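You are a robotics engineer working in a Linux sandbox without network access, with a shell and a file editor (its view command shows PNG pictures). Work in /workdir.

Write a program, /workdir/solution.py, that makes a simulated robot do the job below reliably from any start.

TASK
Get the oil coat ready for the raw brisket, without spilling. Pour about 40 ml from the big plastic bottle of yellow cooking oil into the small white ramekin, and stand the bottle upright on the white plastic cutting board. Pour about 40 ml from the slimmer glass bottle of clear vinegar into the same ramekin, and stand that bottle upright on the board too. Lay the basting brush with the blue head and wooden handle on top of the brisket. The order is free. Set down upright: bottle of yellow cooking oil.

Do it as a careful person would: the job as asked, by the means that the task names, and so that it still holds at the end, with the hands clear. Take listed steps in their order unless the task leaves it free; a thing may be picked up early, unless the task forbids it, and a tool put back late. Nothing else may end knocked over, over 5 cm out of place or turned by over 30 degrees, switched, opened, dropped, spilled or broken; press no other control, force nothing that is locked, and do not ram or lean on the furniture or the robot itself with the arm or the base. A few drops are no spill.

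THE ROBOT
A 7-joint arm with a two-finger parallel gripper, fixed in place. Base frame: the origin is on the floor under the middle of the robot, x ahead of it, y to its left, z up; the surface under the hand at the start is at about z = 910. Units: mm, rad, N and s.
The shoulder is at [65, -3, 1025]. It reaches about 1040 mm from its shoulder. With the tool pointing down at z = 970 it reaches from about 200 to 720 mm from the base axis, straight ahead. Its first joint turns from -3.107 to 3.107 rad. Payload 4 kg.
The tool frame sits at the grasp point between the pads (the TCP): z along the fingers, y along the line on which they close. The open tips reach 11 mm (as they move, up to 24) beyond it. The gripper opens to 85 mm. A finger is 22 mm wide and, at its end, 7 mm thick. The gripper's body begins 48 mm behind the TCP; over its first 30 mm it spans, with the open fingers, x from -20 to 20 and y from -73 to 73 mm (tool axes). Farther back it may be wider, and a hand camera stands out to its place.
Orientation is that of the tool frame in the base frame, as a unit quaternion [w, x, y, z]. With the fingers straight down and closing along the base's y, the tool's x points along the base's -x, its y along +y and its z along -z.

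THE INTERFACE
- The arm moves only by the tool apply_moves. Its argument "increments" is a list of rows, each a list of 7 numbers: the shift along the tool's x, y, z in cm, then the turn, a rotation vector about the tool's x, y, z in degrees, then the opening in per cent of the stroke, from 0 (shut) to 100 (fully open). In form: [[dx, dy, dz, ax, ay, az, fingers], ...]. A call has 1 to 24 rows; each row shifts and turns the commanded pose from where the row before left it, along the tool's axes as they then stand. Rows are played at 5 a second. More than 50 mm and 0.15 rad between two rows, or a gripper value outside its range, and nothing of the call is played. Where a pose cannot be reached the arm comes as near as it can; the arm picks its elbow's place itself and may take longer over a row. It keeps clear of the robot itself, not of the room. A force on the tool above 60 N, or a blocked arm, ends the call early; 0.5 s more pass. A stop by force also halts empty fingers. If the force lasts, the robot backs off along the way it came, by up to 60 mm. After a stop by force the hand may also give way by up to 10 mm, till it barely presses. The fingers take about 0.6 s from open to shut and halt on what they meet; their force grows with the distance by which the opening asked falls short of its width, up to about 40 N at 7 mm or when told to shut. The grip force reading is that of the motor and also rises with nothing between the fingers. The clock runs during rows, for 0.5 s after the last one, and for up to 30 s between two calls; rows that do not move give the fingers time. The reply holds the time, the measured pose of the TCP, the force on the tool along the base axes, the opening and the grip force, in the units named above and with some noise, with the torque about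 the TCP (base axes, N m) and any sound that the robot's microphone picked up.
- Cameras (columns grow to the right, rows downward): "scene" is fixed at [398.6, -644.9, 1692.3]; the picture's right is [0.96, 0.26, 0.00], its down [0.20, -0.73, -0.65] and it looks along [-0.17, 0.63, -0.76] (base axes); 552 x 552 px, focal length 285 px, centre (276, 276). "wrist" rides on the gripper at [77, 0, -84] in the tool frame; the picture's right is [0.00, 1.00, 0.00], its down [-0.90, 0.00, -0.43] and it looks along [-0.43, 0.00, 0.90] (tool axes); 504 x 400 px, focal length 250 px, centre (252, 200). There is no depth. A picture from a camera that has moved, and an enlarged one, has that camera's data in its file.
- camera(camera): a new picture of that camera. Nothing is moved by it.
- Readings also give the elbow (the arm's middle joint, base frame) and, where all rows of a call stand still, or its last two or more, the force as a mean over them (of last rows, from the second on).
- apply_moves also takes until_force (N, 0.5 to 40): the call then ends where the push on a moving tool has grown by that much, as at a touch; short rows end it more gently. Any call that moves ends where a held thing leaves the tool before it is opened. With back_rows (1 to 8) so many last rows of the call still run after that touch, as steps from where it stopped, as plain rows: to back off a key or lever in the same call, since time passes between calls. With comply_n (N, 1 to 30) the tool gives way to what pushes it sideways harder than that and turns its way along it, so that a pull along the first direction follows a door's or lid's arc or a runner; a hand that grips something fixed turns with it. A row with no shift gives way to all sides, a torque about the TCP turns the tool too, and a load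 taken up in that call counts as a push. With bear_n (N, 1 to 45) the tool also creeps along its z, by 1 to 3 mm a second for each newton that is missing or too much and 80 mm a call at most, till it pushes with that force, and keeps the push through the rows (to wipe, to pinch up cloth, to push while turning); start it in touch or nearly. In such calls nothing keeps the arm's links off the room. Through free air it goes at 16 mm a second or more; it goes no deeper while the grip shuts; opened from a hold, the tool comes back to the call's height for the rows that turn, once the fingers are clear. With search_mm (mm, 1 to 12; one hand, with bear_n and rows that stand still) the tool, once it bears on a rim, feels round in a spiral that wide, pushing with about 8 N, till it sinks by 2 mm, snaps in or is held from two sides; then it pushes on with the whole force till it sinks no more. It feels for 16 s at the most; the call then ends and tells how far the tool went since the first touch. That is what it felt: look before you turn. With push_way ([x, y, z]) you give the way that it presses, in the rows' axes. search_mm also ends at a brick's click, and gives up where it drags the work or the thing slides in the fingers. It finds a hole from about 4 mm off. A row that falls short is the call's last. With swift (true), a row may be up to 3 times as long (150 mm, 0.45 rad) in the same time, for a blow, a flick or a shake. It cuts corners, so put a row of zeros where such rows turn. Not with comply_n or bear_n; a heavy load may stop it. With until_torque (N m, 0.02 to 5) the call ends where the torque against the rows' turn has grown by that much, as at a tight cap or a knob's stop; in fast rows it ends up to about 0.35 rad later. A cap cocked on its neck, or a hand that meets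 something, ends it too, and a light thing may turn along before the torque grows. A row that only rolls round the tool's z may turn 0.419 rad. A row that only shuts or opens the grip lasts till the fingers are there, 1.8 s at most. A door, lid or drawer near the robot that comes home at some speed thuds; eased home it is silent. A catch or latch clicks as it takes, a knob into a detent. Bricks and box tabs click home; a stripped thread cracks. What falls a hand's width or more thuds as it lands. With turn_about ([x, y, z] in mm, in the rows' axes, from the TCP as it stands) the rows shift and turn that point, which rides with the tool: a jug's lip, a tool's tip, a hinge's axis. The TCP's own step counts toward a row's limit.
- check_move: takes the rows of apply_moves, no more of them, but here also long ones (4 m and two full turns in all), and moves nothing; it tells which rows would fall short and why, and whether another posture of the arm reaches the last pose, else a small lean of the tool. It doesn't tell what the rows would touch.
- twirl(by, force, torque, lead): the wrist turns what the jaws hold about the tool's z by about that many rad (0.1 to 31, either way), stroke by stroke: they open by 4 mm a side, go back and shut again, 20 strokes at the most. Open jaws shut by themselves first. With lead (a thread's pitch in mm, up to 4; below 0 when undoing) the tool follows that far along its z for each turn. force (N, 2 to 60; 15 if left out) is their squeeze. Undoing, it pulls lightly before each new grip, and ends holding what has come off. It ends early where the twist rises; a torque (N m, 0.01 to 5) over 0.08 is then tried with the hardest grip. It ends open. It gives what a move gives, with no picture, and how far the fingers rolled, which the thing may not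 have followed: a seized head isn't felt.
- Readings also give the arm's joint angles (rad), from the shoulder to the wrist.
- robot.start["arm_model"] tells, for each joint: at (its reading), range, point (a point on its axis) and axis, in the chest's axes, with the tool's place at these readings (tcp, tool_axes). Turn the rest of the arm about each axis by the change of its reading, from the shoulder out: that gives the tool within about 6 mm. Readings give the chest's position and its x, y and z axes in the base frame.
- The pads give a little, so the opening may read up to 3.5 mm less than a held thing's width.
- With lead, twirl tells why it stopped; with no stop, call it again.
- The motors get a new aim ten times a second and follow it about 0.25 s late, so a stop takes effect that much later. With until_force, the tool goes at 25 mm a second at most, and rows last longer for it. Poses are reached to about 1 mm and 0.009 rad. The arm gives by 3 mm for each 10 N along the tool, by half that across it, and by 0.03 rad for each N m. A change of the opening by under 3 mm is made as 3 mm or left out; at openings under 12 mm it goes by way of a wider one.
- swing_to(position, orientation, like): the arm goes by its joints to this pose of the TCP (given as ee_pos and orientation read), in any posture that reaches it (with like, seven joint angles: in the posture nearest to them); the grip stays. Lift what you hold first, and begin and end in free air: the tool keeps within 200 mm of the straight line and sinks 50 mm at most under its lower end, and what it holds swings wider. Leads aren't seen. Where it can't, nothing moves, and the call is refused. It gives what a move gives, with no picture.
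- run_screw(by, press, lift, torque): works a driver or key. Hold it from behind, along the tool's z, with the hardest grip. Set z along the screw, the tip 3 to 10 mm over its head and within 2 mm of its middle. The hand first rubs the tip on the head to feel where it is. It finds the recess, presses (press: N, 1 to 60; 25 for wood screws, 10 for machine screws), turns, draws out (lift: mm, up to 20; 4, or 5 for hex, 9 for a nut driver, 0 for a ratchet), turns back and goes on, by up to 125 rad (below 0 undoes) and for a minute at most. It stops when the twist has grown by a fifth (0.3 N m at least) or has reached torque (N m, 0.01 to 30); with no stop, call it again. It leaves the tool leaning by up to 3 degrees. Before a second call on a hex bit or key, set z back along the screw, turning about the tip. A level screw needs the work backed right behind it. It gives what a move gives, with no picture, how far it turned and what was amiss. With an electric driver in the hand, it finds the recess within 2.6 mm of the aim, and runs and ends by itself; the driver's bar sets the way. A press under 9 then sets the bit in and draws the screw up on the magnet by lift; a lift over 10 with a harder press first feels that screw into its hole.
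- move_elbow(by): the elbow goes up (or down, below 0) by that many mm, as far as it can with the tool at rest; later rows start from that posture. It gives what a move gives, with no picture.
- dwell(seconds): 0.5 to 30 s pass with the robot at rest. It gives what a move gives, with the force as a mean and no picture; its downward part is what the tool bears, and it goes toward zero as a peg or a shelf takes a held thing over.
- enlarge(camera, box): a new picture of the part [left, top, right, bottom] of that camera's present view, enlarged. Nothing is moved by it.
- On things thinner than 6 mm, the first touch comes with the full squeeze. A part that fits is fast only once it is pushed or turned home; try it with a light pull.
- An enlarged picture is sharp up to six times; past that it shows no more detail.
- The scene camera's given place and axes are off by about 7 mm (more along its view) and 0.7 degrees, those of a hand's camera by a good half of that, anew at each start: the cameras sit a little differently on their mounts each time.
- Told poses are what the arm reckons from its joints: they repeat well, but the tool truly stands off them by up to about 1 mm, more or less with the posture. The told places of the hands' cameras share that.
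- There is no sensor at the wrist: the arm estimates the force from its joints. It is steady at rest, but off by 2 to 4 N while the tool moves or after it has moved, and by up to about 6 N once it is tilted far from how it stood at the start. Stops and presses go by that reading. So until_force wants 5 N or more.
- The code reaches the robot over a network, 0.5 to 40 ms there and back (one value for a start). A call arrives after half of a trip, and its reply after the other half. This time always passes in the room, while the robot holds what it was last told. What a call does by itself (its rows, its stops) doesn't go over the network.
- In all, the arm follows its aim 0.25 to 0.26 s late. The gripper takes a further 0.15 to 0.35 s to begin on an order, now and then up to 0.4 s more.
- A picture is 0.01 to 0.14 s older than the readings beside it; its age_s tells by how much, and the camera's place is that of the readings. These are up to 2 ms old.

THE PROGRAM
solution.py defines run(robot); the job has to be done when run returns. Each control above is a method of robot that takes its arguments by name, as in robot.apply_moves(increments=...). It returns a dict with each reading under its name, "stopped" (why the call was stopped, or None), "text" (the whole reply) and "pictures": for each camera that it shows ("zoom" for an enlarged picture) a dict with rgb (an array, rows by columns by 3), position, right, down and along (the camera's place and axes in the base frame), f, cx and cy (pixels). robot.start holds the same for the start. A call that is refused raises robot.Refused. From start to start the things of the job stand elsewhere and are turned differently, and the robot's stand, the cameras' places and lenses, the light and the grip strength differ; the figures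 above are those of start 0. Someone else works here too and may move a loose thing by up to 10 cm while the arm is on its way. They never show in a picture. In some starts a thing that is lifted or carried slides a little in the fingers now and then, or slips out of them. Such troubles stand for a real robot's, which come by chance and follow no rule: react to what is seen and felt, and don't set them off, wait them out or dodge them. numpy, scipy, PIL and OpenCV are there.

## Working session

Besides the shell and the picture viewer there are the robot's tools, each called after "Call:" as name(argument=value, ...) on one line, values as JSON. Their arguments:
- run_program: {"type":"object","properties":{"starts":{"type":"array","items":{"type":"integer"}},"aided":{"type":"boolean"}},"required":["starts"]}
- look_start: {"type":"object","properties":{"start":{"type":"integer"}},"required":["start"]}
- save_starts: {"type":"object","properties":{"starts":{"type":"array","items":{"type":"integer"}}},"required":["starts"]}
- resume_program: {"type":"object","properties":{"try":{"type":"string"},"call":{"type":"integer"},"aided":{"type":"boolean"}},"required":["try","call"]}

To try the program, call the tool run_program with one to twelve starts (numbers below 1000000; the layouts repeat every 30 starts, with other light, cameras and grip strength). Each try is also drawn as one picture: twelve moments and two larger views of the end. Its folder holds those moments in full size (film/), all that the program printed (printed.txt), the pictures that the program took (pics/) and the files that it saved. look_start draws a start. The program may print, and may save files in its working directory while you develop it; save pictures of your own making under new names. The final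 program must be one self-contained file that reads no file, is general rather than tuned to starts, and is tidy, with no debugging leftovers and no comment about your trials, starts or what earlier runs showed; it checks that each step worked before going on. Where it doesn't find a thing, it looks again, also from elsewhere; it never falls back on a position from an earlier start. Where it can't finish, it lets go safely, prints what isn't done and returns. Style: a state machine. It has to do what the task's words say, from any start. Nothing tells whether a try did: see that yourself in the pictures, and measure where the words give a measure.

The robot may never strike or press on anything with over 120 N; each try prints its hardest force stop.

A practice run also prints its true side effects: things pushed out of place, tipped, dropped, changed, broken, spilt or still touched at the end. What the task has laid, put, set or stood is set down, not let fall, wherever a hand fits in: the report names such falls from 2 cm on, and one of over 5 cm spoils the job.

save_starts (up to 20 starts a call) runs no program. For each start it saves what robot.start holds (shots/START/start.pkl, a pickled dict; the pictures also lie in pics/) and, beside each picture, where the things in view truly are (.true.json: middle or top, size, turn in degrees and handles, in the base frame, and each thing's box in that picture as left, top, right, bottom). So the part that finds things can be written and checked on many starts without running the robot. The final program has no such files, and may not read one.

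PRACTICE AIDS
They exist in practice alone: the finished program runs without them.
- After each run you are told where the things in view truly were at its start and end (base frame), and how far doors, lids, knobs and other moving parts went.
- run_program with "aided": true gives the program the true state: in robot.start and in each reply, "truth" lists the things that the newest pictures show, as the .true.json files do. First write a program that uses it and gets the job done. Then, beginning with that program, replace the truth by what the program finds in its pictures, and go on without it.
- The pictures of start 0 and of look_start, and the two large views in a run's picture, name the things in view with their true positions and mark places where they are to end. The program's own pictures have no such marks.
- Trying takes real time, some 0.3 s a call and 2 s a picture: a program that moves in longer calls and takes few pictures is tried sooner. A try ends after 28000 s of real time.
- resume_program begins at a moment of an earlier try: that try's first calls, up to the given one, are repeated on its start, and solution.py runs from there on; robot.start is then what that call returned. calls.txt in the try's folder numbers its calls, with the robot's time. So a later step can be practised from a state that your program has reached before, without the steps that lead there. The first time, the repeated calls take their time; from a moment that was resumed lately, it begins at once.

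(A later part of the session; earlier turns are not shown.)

```bash
cd /workdir; cat src/b_plan*
```

```text
# ---------------------------------------------------------------- the robot's shape and the room

class Kinematics:
    """The arm as shoulder, elbow and wrist; its inverse keeps the elbow up."""

    def __init__(self, start):
        model = start["arm_model"]
        points = np.array(model["point"] + [model["tcp"]]) + start["chest position"]
        self.shoulder = np.array([points[0, 0], points[0, 1], points[1, 2]])
        self.upper, self.fore, self.hand = np.linalg.norm(points[[3, 5, 7]] - points[[1, 3, 5]], axis=1)
        self.low, self.high = np.array(model["range"]).T

    def forward(self, q):
        """TCP, tool axes and elbow for rows of joint angles."""
        upper = turn(2, q[:, 0]) @ turn(1, q[:, 1])
        fore = upper @ turn(2, -q[:, 2]) @ turn(1, q[:, 3])
        axes = fore @ turn(2, -q[:, 4]) @ turn(1, q[:, 5]) @ turn(2, np.pi - q[:, 6])
        elbow = self.shoulder + self.upper * upper[:, :, 2]
        return elbow + self.fore * fore[:, :, 2] + self.hand * axes[:, :, 2], axes, elbow

    def inverse(self, tcp, axes, bend):
        """Joint angles for poses, with the wrist bent down (1) or up (-1). Out of reach gives a straight elbow."""
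        reach = tcp - self.hand * axes[:, :, 2] - self.shoulder
        span = np.linalg.norm(reach, axis=1)
        q = np.zeros((len(reach), 7))
        q[:, 0] = np.arctan2(reach[:, 1], reach[:, 0])
        q[:, 3] = np.arccos(np.clip((span ** 2 - self.upper ** 2 - self.fore ** 2) / (2 * self.upper * self.fore), -1, 1))
        q[:, 1] = np.arccos(reach[:, 2] / span) - np.arctan2(self.fore * np.sin(q[:, 3]),
                                                             self.upper + self.fore * np.cos(q[:, 3]))
        rest = (turn(2, q[:, 0]) @ turn(1, q[:, 1] + q[:, 3])).transpose(0, 2, 1) @ axes @ turn(2, np.pi)
        q[:, 5] = bend * np.arccos(np.clip(rest[:, 2, 2], -1, 1))
        q[:, 4] = -np.arctan2(bend * rest[:, 1, 2], bend * rest[:, 0, 2])
        q[:, 6] = -np.arctan2(bend * rest[:, 2, 1], -bend * rest[:, 2, 0])
        return q

    def slack(self, q):
        """How far the nearest joint is from its end, or the elbow from being stretched."""
        return np.minimum(np.minimum(q - self.low, self.high - q).min(1), q[:, 3] - 0.25)


def hand_spheres(gap):
    """Spheres (x, y, z, radius; tool frame) round the wrist, the gripper and its cameras."""
    half = gap / 2
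    spheres = [(0, 0, z, 46) for z in (-310, -265, -220, -175, -130)] + [(0, 0, -88, 40), (77, 0, -92, 27)]
    for side in (-1, 1):
        spheres += [(58, side * 25, -160, 28), (0, side * (36 + half / 5), -72, 28),
                    (0, side * (20 + half * 0.8), -38, 19), (0, side * (half + 6), -12, 14),
                    (0, side * (half + 3), 12 - half / 4, 12)]
    return np.array(spheres, float)


def raised(state, height):
    return state + [0, 0, height, 0, 0, 0]


def advanced(state, distance):
    return state + [*(distance * heading(state[3])), 0, 0, 0]


class SideHold:
    """A bottle held from the side by a level hand. Where it leans in the fingers, it does so about their lower edges."""
    OPEN_GAP = STROKE
    PIVOT = 22.0

    def __init__(self, bottle):
        self.pitch, self.bend = 0.0, -1
        self.bottle, self.width, self.come_down = bottle, bottle.grip_width, bottle.come_down
        self.ring = np.array([bottle.ring_height - bottle.grip_height, 0.0, bottle.grip_short])     # in the tool frame
        self.bias = np.zeros(3)     # how far off the camera saw the ring while the bottle still stood

    def axis(self):
        return unit([self.ring[0] + self.PIVOT, self.ring[1], 0.0])

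    def point(self, height):
        return self.ring + (height - self.bottle.ring_height) * self.axis()

    def spheres(self):
        """Spheres round the hand and the bottle, wherever it may sag."""
        spheres = self.bottle.spheres() + [self.point(0)[0], 0, 0, 0]
        sag = np.outer(np.minimum(spheres[:, 0], 0), [0, np.radians(self.bottle.sag), 0, 0])
        return np.vstack([hand_spheres(self.width), spheres + sag, spheres - sag])

    def approach(self, foot, azimuth):
        """Hand states: a look from above, the stand-off, halfway, round the bottle, and down to the grip."""
        bottle = self.bottle
        grip = advanced(np.array([*(foot + bottle.grip_height * UP), azimuth, 0.0, 0.0]), -bottle.grip_short)
        over = raised(grip, self.come_down)
        look = raised(advanced(grip, -BACK_OFF), bottle.height + 40 - bottle.grip_height)
        return np.array([look, advanced(over, -BACK_OFF), advanced(over, -BACK_OFF / 2), over, grip])


class NeckHold:
    """A bottle that hangs by its ring from a hand that slants down. It can be moved so, but not poured from."""
    OPEN_GAP = 70.0
    RING = np.array([-4.0, 0.0, 13.0])      # in the tool frame
    SLANTS = (45, 1), (58, 1), (25, -1)     # pitch in degrees, and the wrist's bend

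    def __init__(self, bottle, pitch_deg, bend):
        self.pitch, self.bend = np.radians(pitch_deg), bend
        self.bottle, self.width, self.come_down = bottle, 2 * bottle.ring_size[0], 0.0

    def point(self, height):
        return self.RING + (height - self.bottle.ring_height) * hand_axes(0.0, self.pitch)[2]

    def spheres(self):
        spheres = self.bottle.spheres()
        spheres[:, :3] = self.point(0) + spheres[:, 2::-1] @ hand_axes(0.0, self.pitch)
        return np.vstack([hand_spheres(self.OPEN_GAP), spheres])

    def approach(self, foot, azimuth):
        """Hand states: a first look, a closer one, and round the neck."""
        grip = np.array([*(foot - hand_axes(azimuth, self.pitch) @ self.point(0)), azimuth, self.pitch, 0.0])
        return np.array([raised(advanced(grip, -110.0), 30.0), raised(advanced(grip, -50.0), 10.0), grip])


class Room:
    """What the arm has to keep clear of: the counter, a height map of the clutter, and the job's things."""
    CELL = 10.0
    CORNER = np.array([-400.0, -900.0, COUNTER])
    SHAPE = (150, 200, 52)
    MAST = np.array([[-58.0, 168.0, 700.0], [-50.0, 168.0, 1800.0]])
    HEAD = np.array([[-20.0, 168.0, 1520.0], [-20.0, 168.0, 1700.0]])

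    def __init__(self, kinematics):
        self.kin = kinematics
        self.things = {}
        self.set_clutter(np.zeros(self.SHAPE[:2]))

    def set_clutter(self, heights):
        self.heights = heights
        solid = np.arange(self.SHAPE[2]) * self.CELL < np.maximum(heights + self.CELL / 2, 1)[:, :, None]
        self.field = ndimage.distance_transform_edt(~solid).astype(np.float32) * self.CELL

    def set_thing(self, name, foot, tiers):
        self.things[name] = [(foot[0], foot[1], radius, foot[2] + top) for radius, top in tiers]

    @contextmanager
    def supposing(self, name, foot, tiers):
        """For a while, a thing stands elsewhere, or with no foot is gone."""
        things = self.things
        self.things = {key: value for key, value in things.items() if key != name}
        if foot is not None:
            self.set_thing(name, foot, tiers)
        yield
        self.things = things

    def distance(self, points, without=()):
        index = np.moveaxis((points - self.CORNER) / self.CELL, -1, 0)
        out = ndimage.map_coordinates(self.field, index, order=1, mode="nearest")
        for name, tiers in self.things.items():
            if name not in without:
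                off = np.hypot(points[..., 0] - tiers[0][0], points[..., 1] - tiers[0][1])
                for _, _, radius, top in tiers:
                    out = np.minimum(out, np.hypot(np.maximum(off - radius, 0), np.maximum(points[..., 2] - top, 0)))
        return out

    def clearance(self, q, spheres, without=()):
        """The least gap round the arm and the given tool spheres in each posture; negative at a joint's end."""
        kin = self.kin
        tcp, axes, elbow = kin.forward(q)
        wrist = tcp - kin.hand * axes[:, :, 2]
        share = np.linspace(0.15, 1, 6)[None, :, None]
        links = np.concatenate([kin.shoulder + share * (elbow - kin.shoulder)[:, None],
                                elbow[:, None] + share * (wrist - elbow)[:, None]], 1)
        tool = tcp[:, None] + spheres[:, :3] @ axes.transpose(0, 2, 1)
        points = np.concatenate([links, tool], 1)
        radii = np.concatenate([np.full(links.shape[1], 48.0), spheres[:, 3]])
        gap = np.minimum(self.distance(points, without), segment_distance(points, *self.MAST) - 32)
        gap = (np.minimum(gap, segment_distance(points, *self.HEAD) - 95) - radii).min(1)
        own = np.minimum(segment_distance(tool, kin.shoulder - 300 * UP, kin.shoulder),
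                         segment_distance(tool, kin.shoulder, elbow[:, None]))
        gap = np.minimum(gap, (own - 52 - spheres[:, 3]).min(1))
        return np.minimum(gap, 400 * (kin.slack(q) - 0.05))


# ---------------------------------------------------------------- planning

def between(a, b, scale, step=15.0):
    """States on the straight line from a to b, about a step apart."""
    count = max(2, int(np.linalg.norm((b - a) * scale) / step) + 2)
    return a + np.linspace(0, 1, count)[:, None] * (b - a)


def find_route(start, goal, vias, clearance, scale, margin):
    """The shortest chain of straight legs over the vias that keeps the margin, or as much of it as its ends allow."""
    ends = clearance(np.array([start, goal]))
    nodes = np.vstack([start, goal, vias[clearance(vias) > margin + 5]])
    cost = np.linalg.norm((nodes[:, None] - nodes[None]) * scale, axis=2) + 40.0
    checked = set()
    for _ in range(400):
        _, before = csgraph.dijkstra(cost, indices=0, return_predecessors=True)
        if before[1] < 0:
            return None
        chain = [1]
        while chain[-1] != 0:
            chain.append(before[chain[-1]])
        for leg in zip(chain, chain[1:]):
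            if leg in checked:
                continue
            states = between(nodes[leg[0]], nodes[leg[1]], scale)
            near = [end - 2 + 0.1 * np.maximum(np.linalg.norm((states - node) * scale, axis=1) - 30, 0)
                    for end, node in zip(ends, nodes)]
            if np.any(clearance(states) < np.minimum(margin, np.minimum(*near))):
                cost[leg] = cost[leg[::-1]] = np.inf
                break
            checked.add(leg)
        else:
            return nodes[chain[::-1]]
    return None


def varied(costs, places, apart, count):
    """Indices of up to so many of the cheapest options, no two of them at about the same place."""
    costs, places = np.array(costs, float), np.reshape(places, (len(costs), -1))
    for _ in range(count):
        if np.any(costs < np.inf):
            index = costs.argmin()
            yield index
            costs[np.linalg.norm(places - places[index], axis=1) < apart] = np.inf


def poses_of(states):
    """TCPs and tool axes for rows of hand states (x, y, z, azimuth, pitch, roll)."""
    return states[:, :3], hand_axes(*states[:, 3:].T)


@dataclass
class Pour:
    """A way of tipping a bottle over the ramekin by rolling the hand."""
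    THROW = 10.0            # how far the stream lands beyond the lip
    hold: SideHold
    target: np.ndarray      # the ramekin's middle
    azimuth: float
    pitch: float
    side: int
    height: float           # of the TCP over the counter

    def angles(self, tilts_deg):
        roll = np.arccos(np.cos(np.radians(np.atleast_1d(tilts_deg))) / np.cos(self.pitch))
        return np.column_stack(np.broadcast_arrays(self.azimuth, self.pitch, self.side * roll))

    def states(self, tilts_deg):
        """Hand states for the bottle's tilts. The TCP stays put, except where the foot has to clear the counter."""
        hold, bottle = self.hold, self.hold.bottle
        axes = hand_axes(*self.angles(bottle.usual_tilt)[0])
        forward = heading(np.arctan2(axes[1, 0], axes[0, 0]))
        tcp = self.target - axes @ hold.point(bottle.height) - self.THROW * forward
        tilt = np.radians(np.atleast_1d(tilts_deg) - bottle.sag)
        hang = -hold.point(0)[0] * np.cos(tilt) + bottle.tiers[0][0] * np.sin(tilt)
        z = COUNTER + np.maximum(self.height, hang + self.height - 75)
        return np.column_stack([np.full(len(z), tcp[0]), np.full(len(z), tcp[1]), z, self.angles(tilts_deg)])

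    def entry(self):
        """The state from which the hand sees the ramekin before it comes down to it."""
        return raised(self.states(self.hold.bottle.ready_tilt)[0], 25.0)


class Planner:
    """Chooses grips, pours and standing places, and the routes between them."""
    JOINT_SCALE = np.array([600.0, 600.0, 400.0, 500.0, 250.0, 300.0, 100.0])
    STATE_SCALE = np.array([1.0, 1.0, 1.0, 250.0, 300.0, 250.0])
    AZIMUTHS = np.radians(np.arange(-150.0, 200.0, 5.0))
    EASY = 4.0              # the cost up to which a grip or a pour has ample room
    LIFT = 30.0
    RISE = 60.0
    HOVER = 130.0

    def __init__(self, kinematics, room):
        self.kin, self.room = kinematics, room
        self.random = np.random.default_rng(0)

    def joints(self, states, hold):
        return self.kin.inverse(*poses_of(np.atleast_2d(states)), hold.bend)

    def clearance(self, states, hold, spheres):
        """Clearance of hand states at a bottle, which also shun the wrist's singular, straight posture."""
        q = self.joints(states.reshape(-1, 6), hold)
        gap = np.minimum(self.room.clearance(q, spheres, [hold.bottle.name]), 400 * (np.abs(q[:, 5]) - 0.1))
        return gap.reshape(states.shape[:-1])

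    def swing_route(self, start, goal, spheres, without=()):
        """Postures to swing through."""
        for margin, count in ((35.0, 0), (35.0, 150), (20.0, 250), (10.0, 400)):
            blend = self.random.uniform(0, 1, (count, 1)).round() * 0.8 + self.random.uniform(0, 0.2, (count, 1))
            vias = start + blend * (goal - start) + self.random.normal(0, 0.3, (count, 7)) * [1, 1, 0.2, 1, 1, 1.5, 0.5]
            vias[:, [1, 3]] -= self.random.uniform(0, 0.45, (count, 2))
            route = find_route(start, goal, np.vstack([vias, goal]), lambda q: self.room.clearance(q, spheres, without),
                               self.JOINT_SCALE, margin)
            if route is not None:
                return route
        return None

    def carry_route(self, start, goal, hold):
        """Hand states that bring a bottle from start to goal, tipped no further than at either end."""
        spheres = hold.spheres()
        for margin, count in ((25.0, 0), (25.0, 300), (20.0, 600), (12.0, 900)):
            vias = start + self.random.uniform(0, 1, (count, 1)) * (goal - start)
            vias[:, 4:] = start[4:] + self.random.uniform(-0.3, 1.3, (count, 1)).clip(0, 1) * (goal - start)[4:]
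            vias[:, :4] += self.random.normal(0, 1, (count, 4)) * [90, 90, 0, 0.45] * self.random.uniform(0, 1.4, (count, 1))
            vias[:, 2] += self.random.uniform(0, 1, count) ** 2 * count / 2.5
            route = find_route(start, goal, np.vstack([vias, goal]), lambda states: self.clearance(states, hold, spheres),
                               self.STATE_SCALE, margin)
            if route is not None:
                return route
        return None

    def grip_clearance(self, hold, foot):
        """For each azimuth, the room for the open hand to come to a standing bottle and lift it."""
        states = np.array([hold.approach(foot, azimuth) for azimuth in self.AZIMUTHS])
        states = np.concatenate([states, (states[:, :1] + states[:, 1:2]) / 2, raised(states[:, -1:], self.RISE)], 1)
        return self.clearance(states, hold, hand_spheres(hold.OPEN_GAP)).min(1)

    def pour_clearance(self, pours):
        hold, bottle = pours[0].hold, pours[0].hold.bottle
        tilts = np.linspace(bottle.ready_tilt, bottle.usual_tilt + 10, 6)
        states = np.array([np.vstack([pour.entry(), pour.states(tilts)]) for pour in pours])
        return self.clearance(states, hold, hold.spheres()).min(1)

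    def pours(self, hold, target):
        """(cost, pour) for the ways of pouring that have room."""
        found = []
        for pitch_deg, pitch_cost in hold.bottle.pitches:
            pours = [Pour(hold, target, azimuth, np.radians(pitch_deg), side, height)
                     for azimuth, side, height in product(self.AZIMUTHS, (-1, 1), (100.0, 112.0, 124.0))]
            found += [(30 / (gap - 2) + (pour.height - 100) / 20 + pitch_cost, pour)
                      for pour, gap in zip(pours, self.pour_clearance(pours)) if gap > 6]
        return found

    def travel(self, hold, states, others):
        """Costs for going from each of some hand states to each of others."""
        return 0.6 * np.abs(self.joints(states, hold)[:, None] - self.joints(others, hold))[..., [0, 4]].sum(-1)

    def pour_route(self, start, hold, pours):
        """The best of the (cost, pour) options that can be reached from a hand state, and the route to it."""
        if pours:
            entries = np.array([pour.entry() for _, pour in pours])
            for index in varied(self.travel(hold, start, entries)[0] + [cost for cost, _ in pours], entries[:, 3:], 0.4, 5):
                route = self.carry_route(start, entries[index], hold)
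                if route is not None:
                    return pours[index][1], route
        return None, None

    def grip(self, hold, foot, faces, most_cost, onward):
        """The azimuth to take a bottle from, or None: with room round the hand, square to flat faces, and a way on.

        onward is the ramekin's foot for a side hold, and the spots to stand the bottle on for a neck hold.
        """
        gaps = self.grip_clearance(hold, foot)
        lifted = np.array([raised(hold.approach(foot, azimuth)[-1], self.LIFT) for azimuth in self.AZIMUTHS])
        costs = np.where(gaps > max(7, 48 / most_cost), 48 / np.maximum(gaps, 1), np.inf)
        if faces is not None:
            askew = np.abs(wrap(self.AZIMUTHS - faces, np.pi / 2))
            costs += np.where(askew < 0.2, (askew / 0.12) ** 2, np.inf)
        if isinstance(hold, NeckHold):
            costs += 0.3 * np.abs(self.joints(lifted, hold)[:, 4])
        else:
            onward = [(cost, pour) for cost, pour in self.pours(hold, onward) if cost < most_cost]
            if not onward:
                return None
            entries = np.array([pour.entry() for _, pour in onward])
            costs += (self.travel(hold, lifted, entries) + [cost for cost, _ in onward]).min(1)
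        route = self.stand_route if isinstance(hold, NeckHold) else self.pour_route
        for index in varied(costs, self.AZIMUTHS, 0.3, 4):
            if route(lifted[index], hold, onward)[1] is not None:
                return self.AZIMUTHS[index]
        return None

    def stand_route(self, start, hold, spots):
        """The best of the (cost, foot) spots at which a level hand has room round the bottle, and the route to over it."""
        costs, goals = [], []
        square = np.abs(wrap(self.AZIMUTHS[:, None] - self.AZIMUTHS, np.pi / 2)) < 0.01
        for cost, foot in spots:
            gaps = self.grip_clearance(SideHold(hold.bottle), foot)
            if isinstance(hold, NeckHold):
                gaps = (square * gaps).max(1)
            states = np.array([hold.approach(foot, azimuth)[-1] for azimuth in self.AZIMUTHS])
            states[:, 2] = foot[2] + self.LIFT - hand_axes(0.0, hold.pitch)[2] @ hold.point(0)
            fits = np.min([gaps, self.grip_clearance(hold, foot), self.clearance(states, hold, hold.spheres())], 0) > 12
            costs.extend(np.where(fits, cost + 60 / np.maximum(gaps, 1) + self.travel(hold, start, states)[0], np.inf))
            goals.extend(states)
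        for index in varied(costs, goals * self.STATE_SCALE, 120.0, 6):
            route = self.carry_route(start, goals[index], hold)
            if route is not None:
                return spots[index // len(self.AZIMUTHS)][1], route
        return None, None

    def top_joints(self, tcp, axes):
        """Postures, with the wrist bent down, on the way from hovering over a pose to the pose itself."""
        tcps = tcp - np.linspace(self.HOVER, 0, 5)[:, None] * axes[:, 2]
        return self.kin.inverse(tcps, np.array([axes] * 5), 1)

    def top_cost(self, tcp, axes):
        """A cost for coming down to a pose with the finger tips near a surface."""
        spheres = hand_spheres(STROKE / 2)
        joints = self.top_joints(tcp, axes)
        gap = self.room.clearance(joints, spheres[spheres[:, 2] < -50]).min()
        return 40 / gap if gap > 8 and np.ptp(joints, axis=0).max() < 1 else np.inf

    def brush_grip(self, brush, support, board):
        """The TCP and tool axes that take the brush by its handle, leaning no more than the reach demands."""
        options = []
        for along, flip, pitch_deg, lean_deg in product((-20, -5, -40, -60), (0, np.pi), (90, 75, 105, 60, 120, 48),
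                                                        (0, -8, 8, -15, 15)):
            pitch, lean = np.radians([pitch_deg, lean_deg])
            axes = turn(2, brush[2] + flip) @ turn(0, lean) @ hand_axes(0.0, pitch)
            tips = np.array([*brush[:2], support]) + along * heading(brush[2])
            dip = 11 * abs(axes[2, 0]) + 16 * abs(axes[2, 1])
            tcp = tips + dip * UP - TIP_REACH * axes[:, 2]
            corners = tips + np.array(list(product((-16, 16), (-28, 28), (0,)))) @ turn(2, brush[2]).T
            astride = np.any(on_board(board, corners[:, :2]) != on_board(board, tips[:2]))
            cost = abs(along + 20) / 40 + ((pitch_deg - 90) / 25) ** 2 + abs(lean_deg) / 5 + 5 * astride
            options.append((cost + self.top_cost(tcp, axes), tcp, axes))
        cost, tcp, axes = min(options, key=lambda option: option[0])
        return (tcp, axes) if cost < np.inf else None

    def brush_lay(self, grip, brush, support, brisket, top, joints):
        """The TCP and tool axes that put the brush in the same grip on the middle of the brisket, best along it."""
        options = []
        for flip, askew in product((0, np.pi), np.radians([0, -15, 15, -30, 30, -50, 50, 90])):
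            spin = turn(2, brisket[2] + flip + askew - brush[2])
            tcp, axes = [*brisket[:2], top] + spin @ (grip[0] - [*brush[:2], support]), spin @ grip[1]
            winding = 0.2 * np.abs(self.top_joints(tcp, axes)[0] - joints).max()
            options.append((3 * askew ** 2 + winding + self.top_cost(tcp, axes), tcp, axes))
        cost, tcp, axes = min(options, key=lambda option: option[0])
        return (tcp, axes) if cost < np.inf else None
```

```bash
cd /workdir; cat src/c_arm* src/d_view*
```

```text
# ---------------------------------------------------------------- moving

class Lost(Trouble):
    """The held thing has left the fingers."""


class Slid(Trouble):
    """The held bottle sits badly in the fingers."""


class Arm:
    """Sends moves to the robot, keeps the commanded pose, and raises Trouble where a move does not arrive."""

    def __init__(self, robot, kinematics):
        self.robot, self.kin = robot, kinematics
        self.opening = 100.0
        self.note(robot.start)
        self.aim = self.tcp, self.axes

    def note(self, reply):
        self.time, self.gap = reply["t"], reply["finger_gap"]
        self.tcp, self.joints = np.array(reply["ee_pos"], float), np.array(reply["joint angles"], float)
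        self.axes = Rotation.from_quat(np.roll(reply["orientation"], -1)).as_matrix()
        self.force = np.array(reply.get("mean force", reply["force"]), float)
        return reply

    def state(self):
        """The commanded pose as a hand state, its azimuth unwound as the first joint is."""
        tcp, axes = self.aim
        azimuth = self.joints[0] + wrap(np.arctan2(axes[1, 2], axes[0, 2]) - self.joints[0])
        return np.array([*tcp, azimuth, -np.arcsin(axes[2, 2]), np.arctan2(-axes[2, 1], axes[2, 0])])

    def play(self, poses, **options):
        """One row to each pose. Tells whether a touch that was asked for has ended the move."""
        rows, (tcp, axes) = [], self.aim
        for next_tcp, next_axes in poses:
            spin = Rotation.from_matrix(axes.T @ next_axes).as_rotvec(degrees=True)
            rows.append([*map(float, axes.T @ (next_tcp - tcp) / 10), *map(float, spin), self.opening])
            tcp, axes = next_tcp, next_axes
        reply = self.note(self.robot.apply_moves(increments=rows, **options))
        short = any("out of reach" in key for key in reply)
        self.aim = (self.tcp, self.axes) if reply["stopped"] or short else (tcp, axes)
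        self.check(reply["stopped"], touch_wanted="until_force" in options)
        if short:
            raise Trouble("a pose was out of reach")
        return bool(reply["stopped"])

    @staticmethod
    def check(stopped, touch_wanted=False):
        if stopped and "left the tool" in stopped:
            raise Lost("the held thing left the fingers")
        if stopped and not touch_wanted:
            raise Trouble(f"a move was stopped: {stopped}")

    def glide(self, states, step=25.0, **options):
        """Along a chain of hand states, easing in and out."""
        length = np.r_[0, np.cumsum(np.linalg.norm(np.diff(states, axis=0) * Planner.STATE_SCALE, axis=1) + 1e-6)]
        calls = int(length[-1] / (20 * step)) + 1
        count = int(length[-1] / calls / step) + (3 if length[-1] > step else 1)
        speed = np.minimum(1, np.minimum(np.arange(count) + 1, count - np.arange(count)) / 2.5)
        for call in range(calls):
            at = length[-1] * (call + np.cumsum(speed) / speed.sum()) / calls
            path = np.column_stack([np.interp(at, length, column) for column in states.T])
            if self.play(zip(*poses_of(path)), **options):
                return True
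        return False

    def line(self, tcp, axes, step=20.0, **options):
        """Straight to a pose."""
        start, start_axes = self.aim
        spin = Rotation.from_matrix(start_axes.T @ axes).as_rotvec()
        count = int(max(np.linalg.norm(tcp - start) / step, np.linalg.norm(spin) / 0.1)) + 1
        poses = [(start + share * (tcp - start), start_axes @ Rotation.from_rotvec(share * spin).as_matrix())
                 for share in np.arange(1, count + 1) / count]
        return any(self.play(poses[first:first + 24], **options) for first in range(0, count, 24))

    def shift(self, by, step=20.0, **options):
        return self.line(self.aim[0] + by, self.aim[1], step, **options)

    def touch(self, expected, beyond, force, step=1.6):
        """Slowly to a place and beyond it; tells whether a touch came. An early one counts only if it comes again."""
        axes, before = self.aim[1], np.full(3, np.inf)
        while self.line(expected + beyond, axes, step, until_force=force):
            left = np.linalg.norm(expected + beyond - self.tcp) - np.linalg.norm(beyond)
            if left < 4 or np.linalg.norm(self.tcp - before) < 2:
                return True
            before = self.tcp
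        return False

    def swing(self, joints):
        """To a posture, by the joints; in halves where the robot will not go there at once."""
        tcp, axes, _ = self.kin.forward(joints[None])
        orientation = np.roll(Rotation.from_matrix(axes[0]).as_quat(), 1)
        try:
            reply = self.robot.swing_to(position=tcp[0].tolist(), orientation=orientation.tolist(), like=joints.tolist())
        except self.robot.Refused:
            if np.abs(joints - self.joints).max() < 0.4:
                raise Trouble("a swing was refused") from None
            self.swing((self.joints + joints) / 2)
            return self.swing(joints)
        self.note(reply)
        self.aim = (self.tcp, self.axes) if reply["stopped"] else (tcp[0], axes[0])
        self.check(reply["stopped"])

    def fingers(self, opening):
        self.opening = float(opening)
        self.play([self.aim] * 3)

    def rest(self, seconds):
        self.note(self.robot.dwell(seconds=seconds))
# ---------------------------------------------------------------- pictures

class View:
    """A picture with its camera. The mount is a correction (shift, rotation vector) in the camera's own axes."""

    def __init__(self, picture, mount=np.zeros(6), balance=np.ones(3)):
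        self.picture = picture
        self.rgb = (np.asarray(picture["rgb"]) * balance).astype(np.float32)
        self.size = np.array(self.rgb.shape[1::-1])
        self.f, self.centre = picture["f"], np.array([picture["cx"], picture["cy"]])
        self.valid = np.ones(self.rgb.shape[:2], np.float32)
        self.set_mount(mount)

    def set_mount(self, mount):
        told = np.array([self.picture[key] for key in ("right", "down", "along")], float)
        self.position = self.picture["position"] + mount[:3] @ told
        self.axes = Rotation.from_rotvec(mount[3:]).as_matrix() @ told

    def depth(self, points):
        return (points - self.position) @ self.axes[2]

    def project(self, points):
        local = (points - self.position) @ self.axes.T
        return self.centre + self.f * local[..., :2] / np.maximum(local[..., 2:], 1e-3)

    def rays(self, pixels):
        flat = (pixels - self.centre) / self.f
        return flat @ self.axes[:2] + self.axes[2]

    def on_plane(self, pixels, z):
        rays = self.rays(pixels)
        return self.position + rays * ((z - self.position[2]) / rays[..., 2:])

    def homography(self, z):
        """Maps (x, y, 1) on a level plane to array indices (column, row, 1) in the picture."""
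        lens = np.array([[self.f, 0, self.centre[0] - 0.5], [0, self.f, self.centre[1] - 0.5], [0, 0, 1]])
        return lens @ self.axes @ np.column_stack([np.eye(3)[:, :2], z * UP - self.position])

    def sample(self, image, pixels):
        """An image's values at a grid of pixels; NaN outside the picture and on the fingers."""
        at = np.clip(pixels - 0.5, -9999, 9999).astype(np.float32)
        values = cv2.remap(image, at, None, cv2.INTER_LINEAR, borderMode=cv2.BORDER_REPLICATE)
        values[cv2.remap(self.valid, at, None, cv2.INTER_LINEAR) < 0.99] = np.nan
        return values


def outline_edges(view, image, points, reach):
    """Where the image drops across the outline of a convex shape: (model points as blends, normals, found pixels)."""
    pixels, front = view.project(points), np.flatnonzero(view.depth(points) > 12)
    hull = front[cv2.convexHull(pixels[front].astype(np.float32), returnPoints=False)[:, 0]]
    ends = np.column_stack([hull, np.roll(hull, -1)])
    sides = pixels[ends[:, 1]] - pixels[ends[:, 0]]
    lengths = np.linalg.norm(sides, axis=1) + 1e-9
    run = np.cumsum(lengths)
    at = np.linspace(0, run[-1], int(min(run[-1], 6000)), endpoint=False)
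    side = np.searchsorted(run, at)
    share = 1 - (run[side] - at) / lengths[side]
    places = pixels[ends[side, 0]] + share[:, None] * sides[side]
    inside = np.flatnonzero(np.all((places > 0) & (places < view.size), axis=1))
    chosen = np.r_[0, inside[::len(inside) // 160 + 1]]
    at, side, share = at[chosen], side[chosen], share[chosen]
    blend = np.zeros((len(at), len(points)))
    blend[np.arange(len(at)), ends[side, 0]], blend[np.arange(len(at)), ends[side, 1]] = 1 - share, share
    normals = sides[side, ::-1] * [1, -1] / lengths[side, None]
    scale = view.f / view.depth(blend @ points)
    offsets = np.maximum(reach * scale, 2.5)[:, None] * np.linspace(-1, 1, 41)
    grid = (blend @ pixels)[:, None] + offsets[..., None] * normals[:, None]
    drop = -ndimage.gaussian_filter1d(view.sample(image, grid), 1.5, axis=1, order=1, mode="nearest")
    seen = np.isfinite(drop[:, 20])
    drop = np.nan_to_num(drop)
    best = drop.argmax(1)
    height = drop.max(1) * 4 * np.maximum(1, 1 / (offsets[:, 1] - offsets[:, 0]) / 1.5)
    peak = np.maximum(drop - 0.6 * drop.max(1, keepdims=True), 0) * (np.abs(np.arange(41) - best[:, None]) <= 5) + 1e-12
    found = (grid * peak[..., None]).sum(1) / peak.sum(1)[:, None]
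    return blend[seen], (normals / scale[:, None])[seen], found[seen], height[seen]


def fit_outlines(model, guess, spread, reaches, contrast):
    """Adjusts a model till the outlines of its convex shapes lie on the images' edges.

    model(params) gives a list of (view, image, the shape's points). Returns the parameters, and the share
    of the visible outlines along which an edge agrees.
    """
    params, agree = np.array(guess, float), 0.0
    for reach in reaches:
        edges, visible = {}, 0
        for index, (view, image, points) in enumerate(model(params)):
            if view.depth(points.mean(0)) > 30:
                *parts, height = outline_edges(view, image, points, reach)
                visible += len(height)
                if np.any(height > contrast):
                    edges[index] = [part[height > contrast] for part in parts]
        if sum(len(blend) for blend, _, _ in edges.values()) < 20:
            return params, 0.0

        def misses(trial):
            sights = model(trial)
            return np.concatenate([((blend @ sights[index][0].project(sights[index][2]) - found) * normals).sum(1)
                                   for index, (blend, normals, found) in edges.items()])

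        def cost(trial):
            miss = misses(trial) / (0.1 * reach + 0.2)
            return np.r_[np.sign(miss) * np.sqrt(np.log1p(miss ** 2)), (trial - guess) / spread]

        params = optimize.least_squares(cost, params, x_scale=spread, max_nfev=15).x
        agree = (np.abs(misses(params)) < 0.5 * reach).sum() / visible
    return params, agree
```

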